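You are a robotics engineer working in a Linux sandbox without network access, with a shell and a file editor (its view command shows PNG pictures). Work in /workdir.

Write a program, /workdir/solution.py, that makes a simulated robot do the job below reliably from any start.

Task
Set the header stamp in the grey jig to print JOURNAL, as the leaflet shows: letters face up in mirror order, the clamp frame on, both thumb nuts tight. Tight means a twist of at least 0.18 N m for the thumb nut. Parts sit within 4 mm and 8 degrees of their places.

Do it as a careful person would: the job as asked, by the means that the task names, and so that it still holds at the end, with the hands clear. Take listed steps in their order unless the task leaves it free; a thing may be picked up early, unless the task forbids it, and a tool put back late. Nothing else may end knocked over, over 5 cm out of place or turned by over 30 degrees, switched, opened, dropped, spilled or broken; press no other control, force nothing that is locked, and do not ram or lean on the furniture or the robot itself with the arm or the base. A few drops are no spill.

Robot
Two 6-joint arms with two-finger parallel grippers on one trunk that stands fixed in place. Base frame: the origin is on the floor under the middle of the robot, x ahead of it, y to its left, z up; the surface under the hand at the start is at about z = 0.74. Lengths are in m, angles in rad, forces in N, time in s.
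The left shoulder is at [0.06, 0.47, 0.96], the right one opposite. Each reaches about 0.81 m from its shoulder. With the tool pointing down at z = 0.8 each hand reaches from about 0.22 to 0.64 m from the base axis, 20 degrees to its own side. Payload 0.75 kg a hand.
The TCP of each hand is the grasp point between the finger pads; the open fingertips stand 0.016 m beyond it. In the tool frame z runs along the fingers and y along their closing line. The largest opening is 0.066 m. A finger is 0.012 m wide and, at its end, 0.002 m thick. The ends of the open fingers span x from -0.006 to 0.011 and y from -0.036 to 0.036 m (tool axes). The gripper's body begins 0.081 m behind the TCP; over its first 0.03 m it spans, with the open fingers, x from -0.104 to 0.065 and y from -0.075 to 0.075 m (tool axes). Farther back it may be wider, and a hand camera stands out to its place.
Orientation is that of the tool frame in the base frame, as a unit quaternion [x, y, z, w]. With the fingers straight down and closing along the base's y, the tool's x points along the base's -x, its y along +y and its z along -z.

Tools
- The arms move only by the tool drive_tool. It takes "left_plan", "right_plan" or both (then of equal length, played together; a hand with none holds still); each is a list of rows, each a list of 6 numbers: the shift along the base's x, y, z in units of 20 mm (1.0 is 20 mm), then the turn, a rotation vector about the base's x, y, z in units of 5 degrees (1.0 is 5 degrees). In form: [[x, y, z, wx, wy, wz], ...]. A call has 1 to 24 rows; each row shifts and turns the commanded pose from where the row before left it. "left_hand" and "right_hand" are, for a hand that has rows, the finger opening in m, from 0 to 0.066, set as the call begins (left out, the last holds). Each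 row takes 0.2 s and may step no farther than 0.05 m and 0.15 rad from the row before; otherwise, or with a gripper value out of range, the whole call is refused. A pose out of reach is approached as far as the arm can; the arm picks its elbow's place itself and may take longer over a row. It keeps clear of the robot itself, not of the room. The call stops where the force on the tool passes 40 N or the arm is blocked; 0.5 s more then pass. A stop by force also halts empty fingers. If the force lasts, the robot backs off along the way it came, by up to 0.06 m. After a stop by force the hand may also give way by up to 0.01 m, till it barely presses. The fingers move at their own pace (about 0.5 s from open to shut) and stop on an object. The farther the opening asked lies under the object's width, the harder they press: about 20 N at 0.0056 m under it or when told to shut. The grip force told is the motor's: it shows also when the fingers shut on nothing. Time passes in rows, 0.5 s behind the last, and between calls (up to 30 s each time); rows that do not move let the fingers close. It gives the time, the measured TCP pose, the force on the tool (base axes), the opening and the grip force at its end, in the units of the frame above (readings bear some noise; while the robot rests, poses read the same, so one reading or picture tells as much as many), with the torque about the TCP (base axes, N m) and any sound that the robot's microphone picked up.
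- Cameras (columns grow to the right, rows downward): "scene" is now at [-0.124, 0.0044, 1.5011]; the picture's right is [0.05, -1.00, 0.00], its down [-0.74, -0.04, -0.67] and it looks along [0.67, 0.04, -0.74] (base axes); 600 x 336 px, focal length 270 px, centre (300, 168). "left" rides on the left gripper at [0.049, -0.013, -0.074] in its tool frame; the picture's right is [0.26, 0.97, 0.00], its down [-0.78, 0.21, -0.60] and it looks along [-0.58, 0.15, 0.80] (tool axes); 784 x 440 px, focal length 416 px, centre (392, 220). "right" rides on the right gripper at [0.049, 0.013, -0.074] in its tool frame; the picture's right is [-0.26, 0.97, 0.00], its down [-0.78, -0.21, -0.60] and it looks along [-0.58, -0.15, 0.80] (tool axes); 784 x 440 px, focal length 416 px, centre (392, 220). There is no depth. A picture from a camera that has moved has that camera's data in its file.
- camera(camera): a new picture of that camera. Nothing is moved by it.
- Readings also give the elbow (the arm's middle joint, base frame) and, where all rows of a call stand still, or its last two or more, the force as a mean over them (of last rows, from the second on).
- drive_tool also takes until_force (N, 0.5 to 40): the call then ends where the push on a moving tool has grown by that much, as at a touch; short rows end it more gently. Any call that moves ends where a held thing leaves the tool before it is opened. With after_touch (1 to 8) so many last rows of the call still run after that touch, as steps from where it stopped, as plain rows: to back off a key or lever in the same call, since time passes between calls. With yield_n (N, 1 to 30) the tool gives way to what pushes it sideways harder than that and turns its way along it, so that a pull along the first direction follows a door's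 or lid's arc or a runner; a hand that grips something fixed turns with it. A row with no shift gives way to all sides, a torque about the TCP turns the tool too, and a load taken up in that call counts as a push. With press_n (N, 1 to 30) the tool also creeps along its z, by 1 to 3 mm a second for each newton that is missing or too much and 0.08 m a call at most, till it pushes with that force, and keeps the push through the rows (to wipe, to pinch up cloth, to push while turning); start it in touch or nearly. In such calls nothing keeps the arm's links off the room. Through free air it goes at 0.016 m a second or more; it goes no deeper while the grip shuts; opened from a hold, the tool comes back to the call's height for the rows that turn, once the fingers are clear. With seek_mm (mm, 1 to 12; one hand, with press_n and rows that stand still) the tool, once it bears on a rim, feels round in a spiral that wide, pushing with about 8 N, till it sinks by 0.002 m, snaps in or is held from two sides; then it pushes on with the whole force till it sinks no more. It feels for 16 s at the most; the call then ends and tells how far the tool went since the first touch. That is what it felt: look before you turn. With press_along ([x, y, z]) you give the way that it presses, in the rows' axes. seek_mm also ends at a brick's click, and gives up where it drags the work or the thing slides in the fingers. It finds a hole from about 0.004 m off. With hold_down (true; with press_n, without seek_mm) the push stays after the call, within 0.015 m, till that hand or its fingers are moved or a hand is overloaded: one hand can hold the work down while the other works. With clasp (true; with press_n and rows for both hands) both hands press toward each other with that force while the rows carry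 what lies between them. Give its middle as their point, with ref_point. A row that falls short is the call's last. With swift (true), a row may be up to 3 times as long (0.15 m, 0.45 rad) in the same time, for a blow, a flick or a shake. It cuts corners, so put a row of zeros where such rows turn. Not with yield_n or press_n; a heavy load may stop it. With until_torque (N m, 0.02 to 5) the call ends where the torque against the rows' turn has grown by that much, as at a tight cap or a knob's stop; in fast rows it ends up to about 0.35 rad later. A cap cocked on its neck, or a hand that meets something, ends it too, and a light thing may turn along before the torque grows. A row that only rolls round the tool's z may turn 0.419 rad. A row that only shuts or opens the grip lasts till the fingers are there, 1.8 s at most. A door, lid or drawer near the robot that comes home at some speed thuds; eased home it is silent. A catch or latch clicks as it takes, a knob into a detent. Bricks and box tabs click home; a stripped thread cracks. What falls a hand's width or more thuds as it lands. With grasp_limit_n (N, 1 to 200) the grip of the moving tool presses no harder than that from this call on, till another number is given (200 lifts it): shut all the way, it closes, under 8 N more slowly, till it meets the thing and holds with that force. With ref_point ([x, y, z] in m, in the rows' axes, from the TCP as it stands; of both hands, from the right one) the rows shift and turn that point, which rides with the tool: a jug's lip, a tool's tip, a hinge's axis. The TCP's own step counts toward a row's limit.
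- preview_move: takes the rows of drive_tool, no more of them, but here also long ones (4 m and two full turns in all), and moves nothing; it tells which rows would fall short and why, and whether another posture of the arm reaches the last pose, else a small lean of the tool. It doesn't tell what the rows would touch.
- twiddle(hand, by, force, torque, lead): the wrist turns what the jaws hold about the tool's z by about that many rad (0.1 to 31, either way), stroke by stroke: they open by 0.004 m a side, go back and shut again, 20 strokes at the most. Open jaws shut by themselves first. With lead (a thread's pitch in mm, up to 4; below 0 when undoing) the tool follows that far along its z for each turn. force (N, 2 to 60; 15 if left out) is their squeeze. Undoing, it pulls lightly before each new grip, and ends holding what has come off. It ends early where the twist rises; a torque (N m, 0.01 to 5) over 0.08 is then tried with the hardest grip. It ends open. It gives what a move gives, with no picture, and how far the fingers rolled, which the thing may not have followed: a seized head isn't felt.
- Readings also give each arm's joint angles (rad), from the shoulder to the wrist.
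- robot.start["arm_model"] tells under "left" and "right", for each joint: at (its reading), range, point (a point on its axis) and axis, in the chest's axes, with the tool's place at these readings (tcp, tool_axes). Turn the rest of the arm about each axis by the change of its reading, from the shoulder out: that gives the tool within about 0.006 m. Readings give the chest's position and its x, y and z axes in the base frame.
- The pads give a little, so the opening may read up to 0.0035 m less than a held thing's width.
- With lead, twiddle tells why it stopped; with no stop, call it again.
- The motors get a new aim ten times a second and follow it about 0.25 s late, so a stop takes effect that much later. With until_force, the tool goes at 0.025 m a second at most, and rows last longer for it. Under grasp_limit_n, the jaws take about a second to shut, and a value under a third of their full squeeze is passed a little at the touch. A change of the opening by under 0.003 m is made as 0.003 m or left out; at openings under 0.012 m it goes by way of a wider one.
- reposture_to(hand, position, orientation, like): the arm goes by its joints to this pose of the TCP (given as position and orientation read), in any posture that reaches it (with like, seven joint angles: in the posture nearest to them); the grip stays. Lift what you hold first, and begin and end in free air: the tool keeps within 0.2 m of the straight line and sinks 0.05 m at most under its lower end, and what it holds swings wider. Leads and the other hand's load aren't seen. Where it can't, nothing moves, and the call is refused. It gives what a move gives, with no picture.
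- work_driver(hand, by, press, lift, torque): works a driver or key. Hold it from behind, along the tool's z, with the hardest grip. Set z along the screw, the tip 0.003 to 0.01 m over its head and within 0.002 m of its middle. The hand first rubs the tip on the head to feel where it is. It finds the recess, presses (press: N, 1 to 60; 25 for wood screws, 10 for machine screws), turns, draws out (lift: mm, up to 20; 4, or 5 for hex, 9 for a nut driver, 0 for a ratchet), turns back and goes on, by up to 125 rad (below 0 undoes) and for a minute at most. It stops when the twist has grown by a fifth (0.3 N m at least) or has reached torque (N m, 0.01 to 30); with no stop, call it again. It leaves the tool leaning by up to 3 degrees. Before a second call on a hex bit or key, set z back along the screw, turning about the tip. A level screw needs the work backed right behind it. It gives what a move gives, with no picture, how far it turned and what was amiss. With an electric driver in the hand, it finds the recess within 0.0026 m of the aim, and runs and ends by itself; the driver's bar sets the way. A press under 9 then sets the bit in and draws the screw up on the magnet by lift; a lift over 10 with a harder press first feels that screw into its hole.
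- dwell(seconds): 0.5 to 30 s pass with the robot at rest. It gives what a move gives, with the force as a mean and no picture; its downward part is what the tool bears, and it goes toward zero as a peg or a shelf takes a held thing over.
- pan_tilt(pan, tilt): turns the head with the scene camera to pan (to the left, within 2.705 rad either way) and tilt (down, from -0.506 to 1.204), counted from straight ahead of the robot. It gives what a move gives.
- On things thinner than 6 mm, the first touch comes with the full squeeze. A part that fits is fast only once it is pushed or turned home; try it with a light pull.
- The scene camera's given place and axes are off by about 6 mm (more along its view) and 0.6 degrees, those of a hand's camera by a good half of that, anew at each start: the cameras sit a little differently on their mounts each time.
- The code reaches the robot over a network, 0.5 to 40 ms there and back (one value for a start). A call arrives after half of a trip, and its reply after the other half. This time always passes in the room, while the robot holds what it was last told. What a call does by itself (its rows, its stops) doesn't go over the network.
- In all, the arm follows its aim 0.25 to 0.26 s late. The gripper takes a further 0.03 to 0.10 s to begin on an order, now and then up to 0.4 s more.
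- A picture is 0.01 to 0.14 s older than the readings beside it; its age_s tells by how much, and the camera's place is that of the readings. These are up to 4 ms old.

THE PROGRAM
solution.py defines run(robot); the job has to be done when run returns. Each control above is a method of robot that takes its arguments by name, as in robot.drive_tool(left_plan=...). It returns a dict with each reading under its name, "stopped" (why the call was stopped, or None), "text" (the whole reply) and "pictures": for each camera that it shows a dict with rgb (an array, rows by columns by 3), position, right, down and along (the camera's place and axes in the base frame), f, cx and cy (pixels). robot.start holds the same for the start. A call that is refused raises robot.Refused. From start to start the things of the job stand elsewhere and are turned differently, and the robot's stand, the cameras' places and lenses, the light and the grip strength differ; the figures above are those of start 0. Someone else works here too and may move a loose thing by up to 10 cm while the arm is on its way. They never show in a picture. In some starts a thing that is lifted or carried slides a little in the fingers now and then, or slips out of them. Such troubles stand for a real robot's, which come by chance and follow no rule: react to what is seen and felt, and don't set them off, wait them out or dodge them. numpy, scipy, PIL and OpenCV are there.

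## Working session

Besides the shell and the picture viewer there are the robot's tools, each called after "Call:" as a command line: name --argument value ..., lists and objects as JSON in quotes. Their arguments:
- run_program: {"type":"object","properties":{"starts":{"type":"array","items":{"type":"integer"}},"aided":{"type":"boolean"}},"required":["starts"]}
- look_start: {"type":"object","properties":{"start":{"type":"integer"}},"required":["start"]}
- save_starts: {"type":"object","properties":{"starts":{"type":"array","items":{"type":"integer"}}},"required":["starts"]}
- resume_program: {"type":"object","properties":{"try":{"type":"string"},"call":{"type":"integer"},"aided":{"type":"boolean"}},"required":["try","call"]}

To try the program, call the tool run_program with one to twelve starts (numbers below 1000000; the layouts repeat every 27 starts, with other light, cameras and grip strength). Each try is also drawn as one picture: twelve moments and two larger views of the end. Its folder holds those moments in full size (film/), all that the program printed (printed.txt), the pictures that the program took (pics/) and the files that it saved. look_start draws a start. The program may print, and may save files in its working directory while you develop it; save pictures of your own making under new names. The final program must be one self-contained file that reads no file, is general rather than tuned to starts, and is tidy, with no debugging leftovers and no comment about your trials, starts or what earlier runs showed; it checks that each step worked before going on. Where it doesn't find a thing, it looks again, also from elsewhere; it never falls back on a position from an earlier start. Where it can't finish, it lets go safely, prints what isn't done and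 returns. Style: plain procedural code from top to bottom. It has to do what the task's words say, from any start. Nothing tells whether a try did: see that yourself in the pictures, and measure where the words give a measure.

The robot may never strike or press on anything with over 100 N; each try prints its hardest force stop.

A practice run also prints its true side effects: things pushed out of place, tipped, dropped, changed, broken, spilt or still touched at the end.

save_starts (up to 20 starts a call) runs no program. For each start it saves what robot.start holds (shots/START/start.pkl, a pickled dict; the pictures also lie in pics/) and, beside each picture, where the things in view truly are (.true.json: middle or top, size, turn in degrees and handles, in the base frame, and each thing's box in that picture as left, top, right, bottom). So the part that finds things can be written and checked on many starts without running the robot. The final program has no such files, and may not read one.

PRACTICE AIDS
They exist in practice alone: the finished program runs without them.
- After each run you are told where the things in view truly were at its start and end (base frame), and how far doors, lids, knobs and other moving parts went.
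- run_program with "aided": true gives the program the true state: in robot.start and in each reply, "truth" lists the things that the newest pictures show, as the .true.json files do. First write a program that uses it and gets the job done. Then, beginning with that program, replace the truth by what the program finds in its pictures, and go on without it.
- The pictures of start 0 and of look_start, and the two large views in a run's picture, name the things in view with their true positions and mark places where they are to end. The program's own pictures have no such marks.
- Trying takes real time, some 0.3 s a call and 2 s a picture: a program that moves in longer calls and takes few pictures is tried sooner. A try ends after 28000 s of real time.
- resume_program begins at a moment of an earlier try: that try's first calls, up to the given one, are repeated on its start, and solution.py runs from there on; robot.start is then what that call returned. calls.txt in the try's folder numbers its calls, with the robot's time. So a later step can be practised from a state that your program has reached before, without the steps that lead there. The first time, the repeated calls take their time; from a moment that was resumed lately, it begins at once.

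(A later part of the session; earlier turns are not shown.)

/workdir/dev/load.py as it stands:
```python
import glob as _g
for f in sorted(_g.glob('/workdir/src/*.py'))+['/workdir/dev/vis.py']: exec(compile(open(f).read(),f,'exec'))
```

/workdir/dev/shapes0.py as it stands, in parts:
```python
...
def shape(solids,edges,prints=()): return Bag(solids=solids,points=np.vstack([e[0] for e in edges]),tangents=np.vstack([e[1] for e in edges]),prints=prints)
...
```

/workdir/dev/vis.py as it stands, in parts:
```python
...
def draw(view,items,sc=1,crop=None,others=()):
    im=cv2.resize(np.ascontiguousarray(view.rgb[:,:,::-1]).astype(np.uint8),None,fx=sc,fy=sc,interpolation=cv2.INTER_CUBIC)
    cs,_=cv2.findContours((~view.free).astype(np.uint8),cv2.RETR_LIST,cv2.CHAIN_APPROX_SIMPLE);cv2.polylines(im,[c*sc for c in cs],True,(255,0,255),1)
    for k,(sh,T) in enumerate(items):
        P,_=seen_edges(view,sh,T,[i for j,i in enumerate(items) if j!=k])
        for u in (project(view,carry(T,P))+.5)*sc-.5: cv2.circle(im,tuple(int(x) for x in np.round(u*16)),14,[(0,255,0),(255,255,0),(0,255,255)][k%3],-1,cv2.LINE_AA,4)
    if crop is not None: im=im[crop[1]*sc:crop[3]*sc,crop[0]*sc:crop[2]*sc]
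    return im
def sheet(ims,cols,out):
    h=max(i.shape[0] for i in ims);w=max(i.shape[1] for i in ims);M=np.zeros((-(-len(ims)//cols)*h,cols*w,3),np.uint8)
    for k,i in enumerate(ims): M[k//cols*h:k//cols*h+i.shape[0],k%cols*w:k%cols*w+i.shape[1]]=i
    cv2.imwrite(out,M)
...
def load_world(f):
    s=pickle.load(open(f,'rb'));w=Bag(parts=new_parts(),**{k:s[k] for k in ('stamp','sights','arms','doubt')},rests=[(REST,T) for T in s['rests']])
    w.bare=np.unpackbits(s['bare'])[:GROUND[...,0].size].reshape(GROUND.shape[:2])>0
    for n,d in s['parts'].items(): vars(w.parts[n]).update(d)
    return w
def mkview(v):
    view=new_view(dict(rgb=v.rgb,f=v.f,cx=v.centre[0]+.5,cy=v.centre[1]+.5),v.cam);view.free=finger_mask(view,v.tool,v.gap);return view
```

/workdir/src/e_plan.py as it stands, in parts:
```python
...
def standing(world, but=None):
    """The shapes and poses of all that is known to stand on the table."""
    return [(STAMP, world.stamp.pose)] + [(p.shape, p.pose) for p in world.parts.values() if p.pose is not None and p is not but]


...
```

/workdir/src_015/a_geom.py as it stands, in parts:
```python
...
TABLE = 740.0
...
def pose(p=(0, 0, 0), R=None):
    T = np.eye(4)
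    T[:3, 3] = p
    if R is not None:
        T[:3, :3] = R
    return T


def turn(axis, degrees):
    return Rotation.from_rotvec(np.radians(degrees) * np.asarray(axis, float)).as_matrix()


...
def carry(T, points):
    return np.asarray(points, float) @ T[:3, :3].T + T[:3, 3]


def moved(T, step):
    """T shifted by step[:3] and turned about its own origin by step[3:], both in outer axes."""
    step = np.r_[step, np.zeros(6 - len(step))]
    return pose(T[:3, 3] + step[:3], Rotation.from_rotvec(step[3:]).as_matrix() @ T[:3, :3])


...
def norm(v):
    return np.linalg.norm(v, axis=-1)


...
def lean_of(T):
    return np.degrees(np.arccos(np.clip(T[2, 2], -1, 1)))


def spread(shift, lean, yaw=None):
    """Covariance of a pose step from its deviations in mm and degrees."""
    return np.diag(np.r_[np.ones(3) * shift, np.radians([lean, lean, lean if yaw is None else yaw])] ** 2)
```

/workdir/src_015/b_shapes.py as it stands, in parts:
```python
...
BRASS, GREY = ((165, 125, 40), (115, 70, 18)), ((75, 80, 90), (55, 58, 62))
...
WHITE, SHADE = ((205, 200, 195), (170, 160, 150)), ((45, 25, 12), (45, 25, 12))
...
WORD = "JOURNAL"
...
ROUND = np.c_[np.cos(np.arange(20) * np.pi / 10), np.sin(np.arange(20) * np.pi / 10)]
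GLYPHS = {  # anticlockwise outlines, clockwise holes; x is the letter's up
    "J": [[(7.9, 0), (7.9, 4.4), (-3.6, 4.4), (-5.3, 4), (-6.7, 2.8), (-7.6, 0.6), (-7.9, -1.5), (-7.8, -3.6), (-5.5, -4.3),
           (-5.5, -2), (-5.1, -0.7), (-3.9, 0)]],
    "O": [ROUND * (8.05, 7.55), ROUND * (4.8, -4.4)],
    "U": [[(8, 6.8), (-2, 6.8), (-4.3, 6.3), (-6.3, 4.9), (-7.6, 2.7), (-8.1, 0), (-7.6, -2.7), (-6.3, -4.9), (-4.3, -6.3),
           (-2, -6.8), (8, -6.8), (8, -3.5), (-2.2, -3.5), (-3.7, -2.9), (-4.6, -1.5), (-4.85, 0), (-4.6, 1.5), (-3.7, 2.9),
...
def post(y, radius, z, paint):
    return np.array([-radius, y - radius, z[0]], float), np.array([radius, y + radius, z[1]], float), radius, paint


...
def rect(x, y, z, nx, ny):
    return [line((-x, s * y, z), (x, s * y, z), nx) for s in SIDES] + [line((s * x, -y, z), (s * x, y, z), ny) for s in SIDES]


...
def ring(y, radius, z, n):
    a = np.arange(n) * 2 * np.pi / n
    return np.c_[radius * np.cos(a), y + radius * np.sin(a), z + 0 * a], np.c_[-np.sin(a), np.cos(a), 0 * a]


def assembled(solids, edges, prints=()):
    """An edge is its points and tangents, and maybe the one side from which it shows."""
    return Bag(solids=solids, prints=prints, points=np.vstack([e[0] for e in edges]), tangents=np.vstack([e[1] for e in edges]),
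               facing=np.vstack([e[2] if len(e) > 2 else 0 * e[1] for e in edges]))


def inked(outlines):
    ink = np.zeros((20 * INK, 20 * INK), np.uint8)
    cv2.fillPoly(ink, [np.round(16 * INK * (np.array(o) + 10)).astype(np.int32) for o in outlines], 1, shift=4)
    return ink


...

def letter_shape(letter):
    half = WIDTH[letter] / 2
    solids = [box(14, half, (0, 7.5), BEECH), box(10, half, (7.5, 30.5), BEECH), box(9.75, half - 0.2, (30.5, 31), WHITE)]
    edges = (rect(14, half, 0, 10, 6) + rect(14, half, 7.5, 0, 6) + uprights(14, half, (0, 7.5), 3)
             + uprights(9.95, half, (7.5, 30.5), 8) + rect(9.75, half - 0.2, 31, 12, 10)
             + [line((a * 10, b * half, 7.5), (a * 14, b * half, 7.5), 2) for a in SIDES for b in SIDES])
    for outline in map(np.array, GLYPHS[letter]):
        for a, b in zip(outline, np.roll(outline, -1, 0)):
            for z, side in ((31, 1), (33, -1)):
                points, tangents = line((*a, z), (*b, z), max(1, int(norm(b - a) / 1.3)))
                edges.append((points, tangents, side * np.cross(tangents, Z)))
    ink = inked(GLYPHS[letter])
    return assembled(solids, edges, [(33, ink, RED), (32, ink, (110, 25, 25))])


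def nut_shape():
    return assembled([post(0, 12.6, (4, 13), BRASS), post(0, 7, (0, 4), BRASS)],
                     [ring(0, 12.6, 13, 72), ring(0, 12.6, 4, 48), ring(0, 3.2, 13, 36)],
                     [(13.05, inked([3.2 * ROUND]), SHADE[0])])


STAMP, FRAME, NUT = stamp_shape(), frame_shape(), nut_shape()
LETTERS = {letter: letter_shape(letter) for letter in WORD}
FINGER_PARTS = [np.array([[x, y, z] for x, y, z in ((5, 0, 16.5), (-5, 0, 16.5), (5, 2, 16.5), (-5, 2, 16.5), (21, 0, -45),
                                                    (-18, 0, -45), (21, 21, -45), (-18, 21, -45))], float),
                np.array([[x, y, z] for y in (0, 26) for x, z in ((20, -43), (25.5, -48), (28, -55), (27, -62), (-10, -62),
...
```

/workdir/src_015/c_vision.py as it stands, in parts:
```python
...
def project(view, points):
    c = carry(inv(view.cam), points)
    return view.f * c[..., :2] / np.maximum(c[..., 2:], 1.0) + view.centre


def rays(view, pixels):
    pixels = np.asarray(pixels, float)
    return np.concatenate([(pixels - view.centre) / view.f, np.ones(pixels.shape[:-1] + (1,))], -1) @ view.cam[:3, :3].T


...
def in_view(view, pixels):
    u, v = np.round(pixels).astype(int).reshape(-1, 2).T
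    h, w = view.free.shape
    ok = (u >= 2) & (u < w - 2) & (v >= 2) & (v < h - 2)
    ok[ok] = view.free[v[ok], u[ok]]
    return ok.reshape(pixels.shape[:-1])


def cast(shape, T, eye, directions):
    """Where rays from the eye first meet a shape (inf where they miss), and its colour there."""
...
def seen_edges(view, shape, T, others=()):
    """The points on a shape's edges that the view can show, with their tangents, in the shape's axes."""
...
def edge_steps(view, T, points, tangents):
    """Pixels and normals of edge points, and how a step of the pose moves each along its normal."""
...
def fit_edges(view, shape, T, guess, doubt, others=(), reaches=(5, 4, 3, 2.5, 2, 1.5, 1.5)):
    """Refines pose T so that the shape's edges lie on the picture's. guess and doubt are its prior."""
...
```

View /workdir/v/a.png

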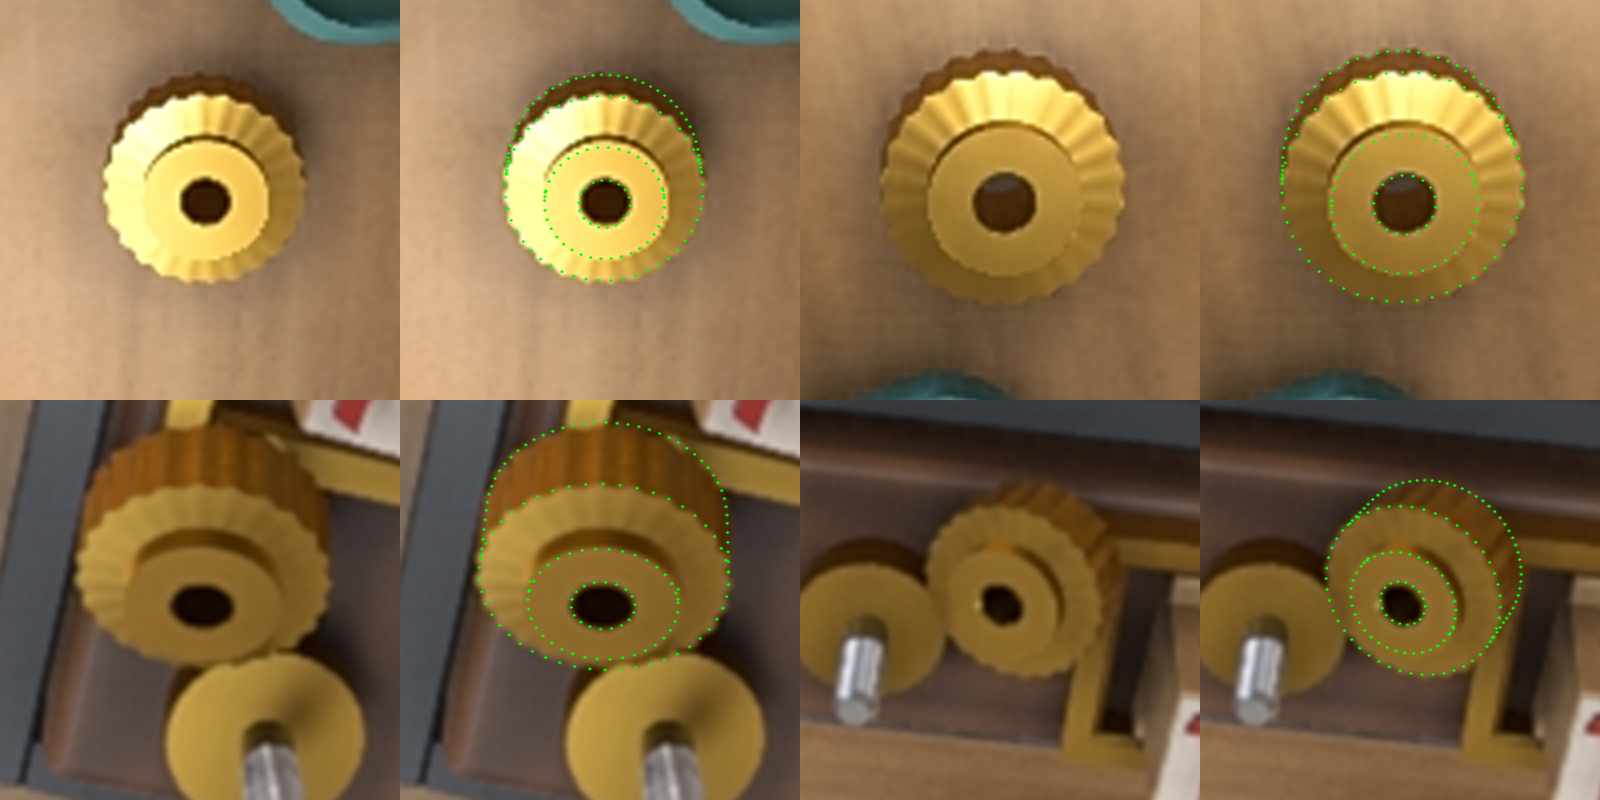

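```bash
cd /workdir && python3 - <<'E'
def sub(f,a,b):
    s=open(f).read();assert s.count(a)==1,(f,a,s.count(a));open(f,'w').write(s.replace(a,b))
sub('src/b_shapes.py','''def letter_shape(letter):
    half''','''def letter_shape(letter, glyph=True):
    half''')
sub('src/b_shapes.py','''    for outline in map(np.array, GLYPHS[letter]):''','''    if not glyph:
        return assembled(solids, edges + rect(10, half, 7.5, 0, 4))
    for outline in map(np.array, GLYPHS[letter]):''')
sub('src/b_shapes.py','''post(0, 7, (0, 4), BRASS)],
                     [ring(0, 12.6, 13, 72), ring(0, 12.6, 4, 48), ring(0, 3.2, 13, 36)],
                     [(13.05, inked([3.2 * ROUND]), SHADE[0])])''','''post(0, 7.6, (0, 4), BRASS)],
                     [ring(0, 12.6, 13, 72), ring(0, 12.6, 4, 48), ring(0, 3.2, 13, 36), ring(0, 7.6, 0, 48), ring(0, 3.2, 0, 24)],
                     [(z, inked([3.2 * ROUND]), SHADE[0]) for z in (-0.05, 13.05)])''')
sub('src/b_shapes.py','''LETTERS = {letter: letter_shape(letter) for letter in WORD}
''','''LETTERS = {letter: letter_shape(letter) for letter in WORD}
BLANKS = {letter: letter_shape(letter, False) for letter in WORD}
''')
E
cat > dev/tum.py <<'E'
def middle_of(shape):
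    return (shape.points.min(0) + shape.points.max(0)) / 2


def resting_turns(shape):
    """The ways in which a letter's block or a nut may come to lie."""
    if shape is NUT:
        ways = [(turn(X, 0), 360), (turn(X, 180), 360), (turn(X, 90), 20), (turn(X, 28), 60), (turn(X, 152), 60)]
    else:
        ways = [(turn(X, 90), 15), (turn(Y, 100), 15), (turn(X, 180), 15)]
    return [turn(Z, yaw) @ R for R, step in ways for yaw in range(0, 360, step)]


def edge_maps(view):
    """For eight directions, how clearly the picture shows an edge across that direction near each pixel."""
    gx, gy = (cv2.Sobel(view.tone, -1, *order, scale=0.125) for order in ((1, 0), (0, 1)))
    slopes = [norm(gx * np.cos(a) + gy * np.sin(a)) for a in np.arange(8) * np.pi / 8]
    clear = [np.maximum(0, slopes[k] - 2 * slopes[k - 4]) * view.free for k in range(8)]
    return np.array([cv2.dilate((c / (c + 1.5 * view.grain)).astype(np.float32), np.ones((5, 5), np.uint8)) for c in clear])


def tumbled_fits(world, view, shape, colour):
    """Fits of a shape, lying in any way, to the places of a view that show edges and its colour."""
    others, eye, edges, guesses = standing(world), view.cam[:3, 3], edge_maps(view), []
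    stride = int(26 * view.f / (eye[2] - TABLE + 20))
    busy = cv2.blur(np.minimum(edges[:4], edges[4:]).max(0), (stride, stride))
    filled = cv2.blur(colour.astype(np.float32), (stride // 2,) * 2)
    whole = Bag(**{**vars(view), "free": np.ones_like(view.free)})
    h, w = view.free.shape
    for pixel in np.mgrid[stride // 2:w:stride, stride // 2:h:stride].reshape(2, -1).T:
        d = rays(view, [pixel])
        depth = min([(TABLE - eye[2]) / min(d[0, 2], -0.01)] + [cast(other, T, eye, d)[0][0] for other, T in others[:1]]) - 11
        if depth > 340 or busy[pixel[1], pixel[0]] < THR:
            continue
        shifts = np.mgrid[-stride // 2:stride // 2 + 2:2, -stride // 2:stride // 2 + 2:2].reshape(2, -1).T
        for R in resting_turns(shape):
            T = pose(eye + d[0] * depth - R @ middle_of(shape), R)
            pixels, normals, _ = edge_steps(view, T, *(a[::2] for a in seen_edges(whole, shape, T)))
            if len(pixels) < 20:
                continue
            u, v = np.clip(np.round(np.vstack([pixel, pixels]) + shifts[:, None]).astype(int), 0, (w - 1, h - 1)).T
            way = np.round(np.arctan2(normals[:, 1], normals[:, 0]) * 8 / np.pi).astype(int) % 8
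            worth = edges[way[:, None], v[1:], u[1:]].mean(0) * np.minimum(1, 1.5 * filled[v[0], u[0]])
            guesses.append((worth.max(), moved(T, rays(view, pixel + shifts[worth.argmax()]) * depth - d[0] * depth)))
    fits, tried = [], []
    for worth, T in sorted(guesses, key=lambda guess: -guess[0]):
        middle = carry(T, middle_of(shape))
        if len(fits) < 30 and sum(norm(middle - other) < 20 for other in tried) < 6:
            tried.append(middle)
            along = np.r_[(middle - eye) / norm(middle - eye), 0, 0, 0]
            fits.append(fit_edges(view, shape, T, T, spread(3, 9) + 64 * np.outer(along, along), (), (5, 5, 4, 3, 3, 2.5, 2, 1.5, 1.5)))
            fits[-1].worth=worth
    return fits
E
cat > dev/t3.py <<'E'
exec(open('dev/load.py').read());exec(open('dev/tum.py').read());THR=0.04
run=sys.argv[1];V=pickle.load(open(f'runs/{run}/views.pkl','rb'));w=load_world(sys.argv[2]);kind=sys.argv[3];calls=list(map(int,sys.argv[4:]))
ims=[]
for v in V:
    if calls and v.call not in calls: continue
    view=mkview(v);t0=time.time();colours=view.colours[0]
    wood = np.median(colours[view.free & (colours[..., 2] > 0.15)], 0)
    S=NUT if kind=='nut' else BLANKS[kind]
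    mask=colours[...,2]>wood[2]+.2 if S is NUT else (np.abs(colours[...,1:]-wood[1:])<(.15,.25)).all(-1)&(colours[...,0]>wood[0]-.3)
    fits=sorted(tumbled_fits(w,view,S,mask),key=lambda f:-f.score);out=[];seen=[]
    for f in fits:
        c=carry(f.pose,middle_of(S))
        if any(norm(c-s)<20 for s in seen) or f.count<45: continue
        seen.append(c);L=[t for t in v.truth if t['name']==('thumb nut' if S is NUT else 'letter block')]
        t=min(L,key=lambda t:norm(np.array(t['centre'])*1000-c)) if L else None
        e=np.array(t['centre'])*1000-c-[7,3,0] if t else np.ones(3)*99
        out.append(f"{f.score:.2f}/{f.worth:.2f} n{f.count} "+(f"[{e.round(0)} tilt {lean_of(f.pose):.0f}/{t['tilt']}]" if norm(e)<20 else 'X'))
        if len(seen)>2:break
    vis=[t['tilt'] for t in v.truth if t['name']==('thumb nut' if S is NUT else 'letter block') and t['tilt']>30 and in_view(view,project(view,np.array([t['centre']])*1000-[7,3,0]))[0] and norm(np.array(t['centre'])*1000-view.cam[:3,3])<360]
    print(v.call,f'{time.time()-t0:.0f}s',vis,' | '.join(out),flush=True)
E
python3 dev/t3.py 016_start9 runs/015_start9/state_124.pkl R 149 151 154 157 165 167 170 172 179 181 184 186 193 195 198 207 209 212 215 223 225 228
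```

```text
149 15s [] 0.73/0.75 n47 [[8. 2. 2.] tilt 177/0] | 0.68/0.87 n72 [[-1. -2. 11.] tilt 175/0] | 0.56/0.72 n84 [[-15.   0. -10.] tilt 97/0]
151 14s [100] 0.83/0.89 n97 [[ 0. -1.  0.] tilt 99/100] | 0.80/0.75 n52 X | 0.65/0.77 n57 X
154 13s [100] 0.76/0.83 n97 [[-1.  1.  5.] tilt 101/100] | 0.57/0.69 n72 X | 0.55/0.69 n67 X
157 15s [] 0.58/0.63 n55 X | 0.57/0.70 n94 X | 0.55/0.63 n114 X
165 18s [73] 0.73/0.84 n112 [[ 1. -2.  0.] tilt 96/73] | 0.64/0.88 n71 [[3. 1. 2.] tilt 176/0] | 0.60/0.71 n93 X
167 13s [73] 0.74/0.81 n71 [[ 1. -2.  2.] tilt 80/73] | 0.68/0.73 n84 X | 0.67/0.82 n72 X
170 12s [73] 0.67/0.85 n113 [[-1. -6. 10.] tilt 80/73] | 0.57/0.69 n61 X | 0.55/0.70 n83 X
172 12s [] 0.68/0.81 n71 X | 0.54/0.67 n107 X | 0.51/0.64 n110 X
179 16s [100, 100] 0.83/0.92 n109 [[ 2. -1. -2.] tilt 98/100] | 0.78/0.90 n97 [[ 1.  1. -1.] tilt 100/100] | 0.75/0.91 n63 [[-10. -11.   7.] tilt 176/0]
181 17s [100, 100] 0.90/0.94 n110 [[ 1. -0. -0.] tilt 101/100] | 0.83/0.90 n109 [[ 1.  1. -2.] tilt 105/100] | 0.62/0.70 n88 X
184 12s [100] 0.72/0.86 n84 [[ 1.  2. -9.] tilt 98/100] | 0.58/0.72 n109 [[  1. -10.  10.] tilt 103/100] | 0.49/0.60 n71 X
186 13s [] 0.56/0.71 n99 X | 0.55/0.78 n99 X | 0.54/0.64 n83 X
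193 13s [73, 90] 0.87/0.92 n96 [[1. 1. 2.] tilt 88/90] | 0.69/0.83 n95 X | 0.60/0.82 n95 [[-2. -2.  7.] tilt 175/0]
195 16s [90] 0.81/0.94 n112 [[1. 4. 6.] tilt 88/90] | 0.72/0.84 n79 [[-3.  1. 16.] tilt 175/0] | 0.62/0.84 n70 [[ 1. -1.  1.] tilt 93/0]
198 15s [73, 90] 0.93/0.94 n70 [[1. 1. 2.] tilt 88/90] | 0.63/0.76 n86 X | 0.60/0.74 n111 [[-1. -4.  4.] tilt 84/73]
207 19s [73, 100, 90] 0.90/0.95 n96 [[0. 1. 2.] tilt 89/90] | 0.77/0.94 n52 [[-0. -0. -0.] tilt 99/100] | 0.69/0.80 n84 X
209 16s [100, 73, 90] 0.86/0.80 n96 [[1. 3. 3.] tilt 100/100] | 0.84/0.81 n89 [[ 2. -1. -1.] tilt 74/73] | 0.80/0.94 n110 [[2. 0. 1.] tilt 91/90]
212 15s [73] 0.69/0.82 n53 X | 0.54/0.76 n106 X | 0.52/0.84 n65 X
215 7s [] 0.53/0.63 n84 X | 0.51/0.64 n70 X | 0.48/0.63 n53 X
223 15s [] 0.65/0.83 n84 X | 0.63/0.80 n84 [[-8. -4. 11.] tilt 101/0] | 0.59/0.80 n83 X
225 14s [90] 0.77/0.91 n95 [[ 1. -3.  4.] tilt 87/90] | 0.66/0.73 n68 X | 0.64/0.76 n72 [[13.  2.  2.] tilt 173/0]
228 14s [] 0.67/0.73 n86 [[12.  3.  8.] tilt 100/0] | 0.56/0.71 n112 X | 0.55/0.74 n56 X
```

```bash
cd /workdir && python3 - <<'E'
s=open('dev/t3.py').read()
s=s.replace("        if len(seen)>2:break","""        if f.score>.63 and not(norm(e)<20 and t['tilt']>30 and abs(lean_of(f.pose)-t['tilt'])<12):
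            u=np.clip(project(view,c).astype(int),55,(729,385));im=draw(view,[(S,f.pose)],2,(u[0]-55,u[1]-55,u[0]+55,u[1]+55));cv2.putText(im,f'{v.call} {f.score:.2f}',(2,12),0,.45,(0,255,255));ims.append(im)
        if len(seen)>2:break""")+"if ims: sheet(ims,7,'v/a.png')\n"
open('dev/t3.py','w').write(s)
E
python3 dev/t3.py 016_start9 runs/015_start9/state_124.pkl R 149 151 165 167 170 172 179 193 195 207 212 223 225 228 >/dev/null
```

```text
(no output)
```

View /workdir/v/a.png

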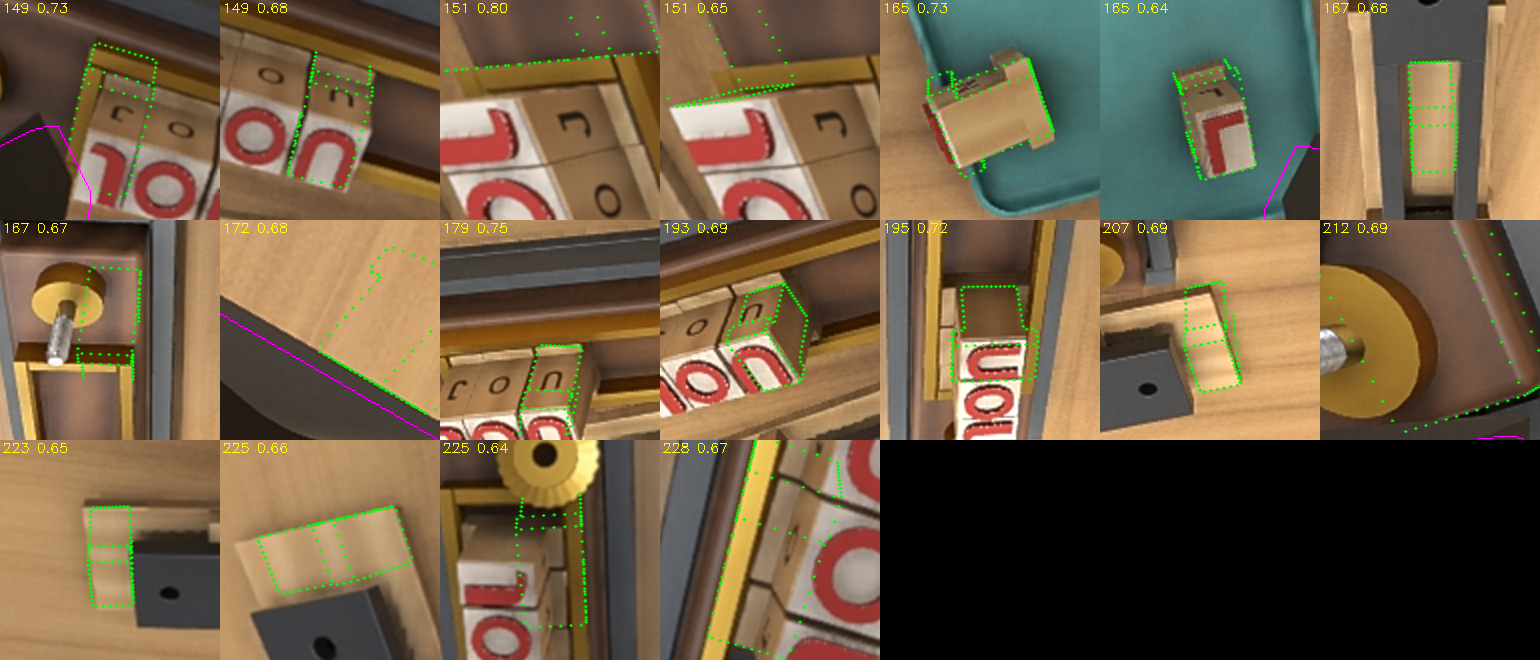

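```bash
cd /workdir && ls && wc -l src/*.py dev/tum.py && cat src/a_geom.py src/b_kin.py src/b_shapes.py
```

```text
build.py
dev
pics
runs
shots
solution.py
src
src_015
start0
v
   59 src/a_geom.py
   96 src/b_kin.py
  127 src/b_shapes.py
  227 src/c_vision.py
  189 src/d_arms.py
  173 src/e_plan.py
  253 src/f_find.py
  255 src/g_job.py
   53 dev/tum.py
 1432 total
from types import SimpleNamespace as Bag

import cv2
import numpy as np
from scipy.spatial import cKDTree
from scipy.spatial.transform import Rotation

TABLE = 740.0
X, Y, Z = np.eye(3)


# ---------------------------------------------------------------- poses (4 x 4, in mm)

def pose(p=(0, 0, 0), R=None):
    T = np.eye(4)
    T[:3, 3] = p
    if R is not None:
        T[:3, :3] = R
    return T


def turn(axis, degrees):
    return Rotation.from_rotvec(np.radians(degrees) * np.asarray(axis, float)).as_matrix()


def inv(T):
    return pose(-T[:3, :3].T @ T[:3, 3], T[:3, :3].T)


def carry(T, points):
    return np.asarray(points, float) @ T[:3, :3].T + T[:3, 3]


def moved(T, step):
    """T shifted by step[:3] and turned about its own origin by step[3:], both in outer axes."""
    step = np.r_[step, np.zeros(6 - len(step))]
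    return pose(T[:3, 3] + step[:3], Rotation.from_rotvec(step[3:]).as_matrix() @ T[:3, :3])


def between(A, B):
    """The step that takes pose A to pose B."""
    return np.r_[B[:3, 3] - A[:3, 3], Rotation.from_matrix(B[:3, :3] @ A[:3, :3].T).as_rotvec()]


def norm(v):
    return np.linalg.norm(v, axis=-1)


def yaw_of(T):
    return np.degrees(np.arctan2(T[1, 0] - T[0, 1], T[0, 0] + T[1, 1]))


def lean_of(T):
    return np.degrees(np.arccos(np.clip(T[2, 2], -1, 1)))


def spread(shift, lean, yaw=None):
    """Covariance of a pose step from its deviations in mm and degrees."""
    return np.diag(np.r_[np.ones(3) * shift, np.radians([lean, lean, lean if yaw is None else yaw])] ** 2)


# ---------------------------------------------------------------- the arm's geometry

SHOULDER_SIDE = {"left": 1, "right": -1}
UPPER_ARM, FOREARM, HAND = np.array([60.0, 0, 300]), 300.0, 199.7
BENT = np.arctan2(UPPER_ARM[0], UPPER_ARM[2])


def about(axis, angle):
    c, s = np.cos(angle), np.sin(angle)
    return np.array([[c, 0, s], [0, 1, 0], [-s, 0, c]] if axis == "y" else [[c, -s, 0], [s, c, 0], [0, 0, 1]])


def links(shoulder, q):
    """The tool's pose, and a point on each joint's axis and that axis."""
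    waist = about("z", q[0])
    fore = waist @ about("y", q[1] + q[2])
    rolled = fore @ about("z", q[3])
    hand = rolled @ about("y", q[4])
    elbow = shoulder + waist @ about("y", q[1]) @ UPPER_ARM
    wrist = elbow + FOREARM * fore[:, 2]
    tool = pose(wrist + HAND * hand[:, 2], hand @ about("z", q[5]))
    return (tool, np.array([shoulder, shoulder, elbow, wrist, wrist, wrist]),
            np.array([Z, waist[:, 1], waist[:, 1], fore[:, 2], rolled[:, 1], hand[:, 2]]))


def forward(shoulder, q):
    return links(shoulder, q)[0]


def joints(shoulder, T):
    """The joint angles for one or many tool poses, elbow up; the arm is nearly stretched where a pose is too far."""
    w = T[..., :3, 3] - HAND * T[..., :3, 2] - shoulder
    upper = norm(UPPER_ARM)
    elbow = np.arccos(np.clip((norm(w) ** 2 - upper ** 2 - FOREARM ** 2) / (2 * upper * FOREARM), -1, 0.985))
    pitch = np.arctan2(norm(w[..., :2]), w[..., 2]) - np.arctan2(FOREARM * np.sin(elbow), upper + FOREARM * np.cos(elbow))
    waist = np.arctan2(w[..., 1], w[..., 0])
    (cw, cf), (sw, sf) = np.cos([waist, pitch + elbow]), np.sin([waist, pitch + elbow])
    fore = np.moveaxis(np.array([[cw * cf, sw * cf, -sf], [-sw, cw, 0 * cw], [cw * sf, sw * sf, cf]]), (0, 1), (-2, -1))
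    M = fore @ T[..., :3, :3]
    return np.stack([waist, pitch - BENT, elbow + BENT, np.arctan2(M[..., 1, 2], M[..., 0, 2]),
                     np.arccos(np.clip(M[..., 2, 2], -1, 1)), np.arctan2(M[..., 2, 1], -M[..., 2, 0])], -1)


# ---------------------------------------------------------------- where the hands truly are
# An arm's errors: six joint offsets, the shift of its base, and the step of its camera on the hand.

ERROR_DOUBT = np.r_[0.02, 0.008, 0.008, 0.045, 0.045, 0.045, 6, 4, 3, 2.5, 2.5, 2.5, 0.005, 0.005, 0.005]
STAMP_DOUBT = np.r_[25, 25, 0.1]


def true_tool(arm, q):
    return forward(arm.shoulder + arm.errors[6:9], q + arm.errors[:6])


def read_joints(arm, T):
    """The joint readings at which the tool truly stands at pose T."""
    return joints(arm.shoulder + arm.errors[6:9], T) - arm.errors[:6]


def true_camera(arm, q):
    return true_tool(arm, q) @ moved(arm.mount, arm.errors[9:])


def stamp_steps(world, arm, q):
    """How each unknown moves the stamp's pose against the pose at which this arm's camera sees it."""
    tool, points, axes = links(arm.shoulder + arm.errors[6:9], q + arm.errors[:6])
    hand, eye, middle = tool[:3, :3].T, true_camera(arm, q)[:3, 3], world.stamp.pose[:3, 3]
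    steps, first = np.zeros((33, 6)), 0 if arm.name == "left" else 15
    steps[first:first + 15] = -np.block([[np.cross(axes, middle - points), axes], [np.eye(3), 0 * hand],
                                         [hand, 0 * hand], [np.cross(hand, middle - eye), hand]])
    steps[30:] = np.eye(6)[[0, 1, 5]]
    return steps.T


def calibrate(world):
    """Fits both arms' errors and the stamp's place to all sightings of the stamp."""
    prior = np.diag(np.r_[ERROR_DOUBT, ERROR_DOUBT, STAMP_DOUBT] ** -2.0)
    left, right = world.arms
    for _ in range(5):
        values = np.r_[left.errors, right.errors, between(world.stamp.first, world.stamp.pose)[[0, 1, 5]]]
        known, pull = prior.copy(), -prior @ values
        for sight in world.sights:
            J = stamp_steps(world, sight.arm, sight.q)
            miss = between(world.stamp.pose, true_camera(sight.arm, sight.q) @ sight.pose)
            weight = sight.known / (1 + sight.misfit / 20)
            known += J.T @ weight @ J
            pull += J.T @ weight @ miss
        world.doubt = np.linalg.inv(known)
        step = world.doubt @ pull
        left.errors, right.errors = left.errors + step[:15], right.errors + step[15:30]
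        world.stamp.pose = moved(world.stamp.pose, [step[30], step[31], 0, 0, 0, step[32]])
        for sight in world.sights:
            miss = between(world.stamp.pose, true_camera(sight.arm, sight.q) @ sight.pose)
            sight.misfit = miss @ sight.known @ miss


# ---------------------------------------------------------------- the parts' shapes (origin: middle of the underside)

INK = 5
WOOD, RED = (195, 150, 100), (175, 42, 42)
BRASS, GREY = ((165, 125, 40), (115, 70, 18)), ((75, 80, 90), (55, 58, 62))
WALNUT, STEEL = ((105, 72, 58), (70, 45, 32)), ((185, 185, 190), (165, 165, 168))
BLACK, BEECH = ((52, 55, 63), (38, 39, 42)), ((170, 135, 95), (125, 95, 62))
WHITE, SHADE = ((205, 200, 195), (170, 160, 150)), ((45, 25, 12), (45, 25, 12))
SIDES = (-1, 1)
FLOOR, RIM, POCKET_END, STUD_Y, STUD_TOP, FRAME_TOP = 30.0, 38.0, 56.9, 92.1, 58.0, 46.0
THREAD_TOP, NUT_WIDTH = 52.0, 25.5
WORD = "JOURNAL"
WIDTH = {"J": 12.0, "O": 17.9, "U": 16.4, "R": 15.9, "N": 16.8, "A": 17.5, "L": 13.8}
ROUND = np.c_[np.cos(np.arange(20) * np.pi / 10), np.sin(np.arange(20) * np.pi / 10)]
GLYPHS = {  # anticlockwise outlines, clockwise holes; x is the letter's up
    "J": [[(7.9, 0), (7.9, 4.4), (-3.6, 4.4), (-5.3, 4), (-6.7, 2.8), (-7.6, 0.6), (-7.9, -1.5), (-7.8, -3.6), (-5.5, -4.3),
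           (-5.5, -2), (-5.1, -0.7), (-3.9, 0)]],
    "O": [ROUND * (8.05, 7.55), ROUND * (4.8, -4.4)],
    "U": [[(8, 6.8), (-2, 6.8), (-4.3, 6.3), (-6.3, 4.9), (-7.6, 2.7), (-8.1, 0), (-7.6, -2.7), (-6.3, -4.9), (-4.3, -6.3),
           (-2, -6.8), (8, -6.8), (8, -3.5), (-2.2, -3.5), (-3.7, -2.9), (-4.6, -1.5), (-4.85, 0), (-4.6, 1.5), (-3.7, 2.9),
           (-2.2, 3.5), (8, 3.5)]],
    "R": [[(8, -6.55), (8, -2), (7.7, 0), (6.7, 1.8), (5, 2.9), (3, 3.2), (1.1, 2.8), (-0.7, 1.5), (-8, 6.55), (-8, 2.75),
           (-3, -0.6), (-1.7, -2.3), (-1.7, -2.95), (-8, -2.95), (-8, -6.55)],
          [(4.9, -2.95), (1.6, -2.95), (2.1, -0.5), (3.4, -0.1), (4.6, -1.1)]],
    "N": [[(8, 7), (-8, 7), (-8, 4.35), (2.1, -3.9), (-8, -3.9), (-8, -7), (8, -7), (8, -4.35), (-2.1, 3.9), (8, 3.9)]],
    "A": [[(8, 1), (-8, 7.3), (-8, 4.15), (-3.7, 2.45), (-3.7, -2.45), (-8, -4.15), (-8, -7.3), (8, -1)],
          [(2.5, 0), (-0.5, -1.15), (-0.5, 1.15)]],
    "L": [[(8, -5.55), (8, -1.9), (-4.9, -1.9), (-4.9, 5.5), (-8, 5.5), (-8, -5.55)]],
}


def box(x, y, z, paint):
    ends = np.array([x if np.ndim(x) else (-x, x), y if np.ndim(y) else (-y, y), z], float)
    return ends.min(1), ends.max(1), 0, paint


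def post(y, radius, z, paint):
    return np.array([-radius, y - radius, z[0]], float), np.array([radius, y + radius, z[1]], float), radius, paint


def line(a, b, n):
    a, b = np.array(a, float), np.array(b, float)
    return a + (np.arange(n) + 0.5)[:, None] / n * (b - a), np.tile((b - a) / norm(b - a), (n, 1))


def rect(x, y, z, nx, ny):
    return [line((-x, s * y, z), (x, s * y, z), nx) for s in SIDES] + [line((s * x, -y, z), (s * x, y, z), ny) for s in SIDES]


def uprights(x, y, z, n):
    return [line((a * x, b * y, z[0]), (a * x, b * y, z[1]), n) for a in SIDES for b in SIDES]


def ring(y, radius, z, n):
    a = np.arange(n) * 2 * np.pi / n
    return np.c_[radius * np.cos(a), y + radius * np.sin(a), z + 0 * a], np.c_[-np.sin(a), np.cos(a), 0 * a]


def assembled(solids, edges, prints=()):
    """An edge is its points and tangents, and maybe the one side from which it shows."""
    return Bag(solids=solids, prints=prints, points=np.vstack([e[0] for e in edges]), tangents=np.vstack([e[1] for e in edges]),
               facing=np.vstack([e[2] if len(e) > 2 else 0 * e[1] for e in edges]))


def inked(outlines):
    ink = np.zeros((20 * INK, 20 * INK), np.uint8)
    cv2.fillPoly(ink, [np.round(16 * INK * (np.array(o) + 10)).astype(np.int32) for o in outlines], 1, shift=4)
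    return ink


def stamp_shape():
    solids = [box(31.55, 115.6, (0, 18), GREY), box(22.3, 106.3, (18, FLOOR), WALNUT), box(12, 138, (0, 3.6), GREY)]
    edges = (rect(19.5, 61.9, RIM, 16, 40) + rect(19.5, 61.9, FLOOR, 12, 30) + uprights(19.5, 61.9, (FLOOR, RIM), 3)
             + rect(14.45, POCKET_END, FLOOR, 12, 30) + rect(14.45, POCKET_END, 36.55, 8, 20) + rect(15.6, 58.05, RIM, 8, 20)
             + rect(31.55, 115.6, 18, 14, 40) + rect(12, 138, 3.6, 7, 0))
    for s in SIDES:
        for x, y, top in ((14.45, POCKET_END, 36.55), (15.6, 58.05, RIM)):
            solids += [box((s * x, s * 19.5), 61.9, (FLOOR, top), BRASS), box(19.5, (s * y, s * 61.9), (FLOOR, top), BRASS)]
        solids += [post(s * STUD_Y, 11, (FLOOR, RIM), BRASS), post(s * STUD_Y, 3, (RIM, STUD_TOP - 1), STEEL),
                   post(s * 128.4, 4.5, (3.6, 6.5), STEEL)]
        edges += [ring(s * STUD_Y, 11, RIM, 28), ring(s * STUD_Y, 11, FLOOR, 28), ring(s * STUD_Y, 2, STUD_TOP, 10),
                  ring(s * 128.4, 4.5, 6.5, 12)] + [line((a * 12, s * 117, 3.6), (a * 12, s * 137, 3.6), 6) for a in SIDES]
    return assembled(solids, edges)


def frame_shape():
    solids, edges = [], uprights(19.9, 106, (0.2, 7.7), 3)
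    for z in (0.2, 7.7):
        edges += rect(19.9, 106, z, 14, 50) + rect(10.95, 57.85, z, 8, 30)
    for s in SIDES:
        solids += [box((s * 10.95, s * 19.9), 106, (0.2, 7.7), BLACK), box(19.9, (s * 57.85, s * 106), (0.2, 7.7), BLACK)]
        edges += [ring(s * STUD_Y, 3.7, 7.7, 14)]
    return assembled(solids, edges)


def letter_shape(letter, glyph=True):
    half = WIDTH[letter] / 2
    solids = [box(14, half, (0, 7.5), BEECH), box(10, half, (7.5, 30.5), BEECH), box(9.75, half - 0.2, (30.5, 31), WHITE)]
    edges = (rect(14, half, 0, 10, 6) + rect(14, half, 7.5, 0, 6) + uprights(14, half, (0, 7.5), 3)
             + uprights(9.95, half, (7.5, 30.5), 8) + rect(9.75, half - 0.2, 31, 12, 10)
             + [line((a * 10, b * half, 7.5), (a * 14, b * half, 7.5), 2) for a in SIDES for b in SIDES])
    if not glyph:
        return assembled(solids, edges + rect(10, half, 7.5, 0, 4))
    for outline in map(np.array, GLYPHS[letter]):
        for a, b in zip(outline, np.roll(outline, -1, 0)):
            for z, side in ((31, 1), (33, -1)):
                points, tangents = line((*a, z), (*b, z), max(1, int(norm(b - a) / 1.3)))
                edges.append((points, tangents, side * np.cross(tangents, Z)))
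    ink = inked(GLYPHS[letter])
    return assembled(solids, edges, [(33, ink, RED), (32, ink, (110, 25, 25))])


def nut_shape():
    return assembled([post(0, 12.6, (4, 13), BRASS), post(0, 7.6, (0, 4), BRASS)],
                     [ring(0, 12.6, 13, 72), ring(0, 12.6, 4, 48), ring(0, 3.2, 13, 36), ring(0, 7.6, 0, 48), ring(0, 3.2, 0, 24)],
                     [(z, inked([3.2 * ROUND]), SHADE[0]) for z in (-0.05, 13.05)])


STAMP, FRAME, NUT = stamp_shape(), frame_shape(), nut_shape()
LETTERS = {letter: letter_shape(letter) for letter in WORD}
BLANKS = {letter: letter_shape(letter, False) for letter in WORD}
FINGER_PARTS = [np.array([[x, y, z] for x, y, z in ((5, 0, 16.5), (-5, 0, 16.5), (5, 2, 16.5), (-5, 2, 16.5), (21, 0, -45),
                                                    (-18, 0, -45), (21, 21, -45), (-18, 21, -45))], float),
                np.array([[x, y, z] for y in (0, 26) for x, z in ((20, -43), (25.5, -48), (28, -55), (27, -62), (-10, -62),
                                                                   (-10, -45))], float)]
```

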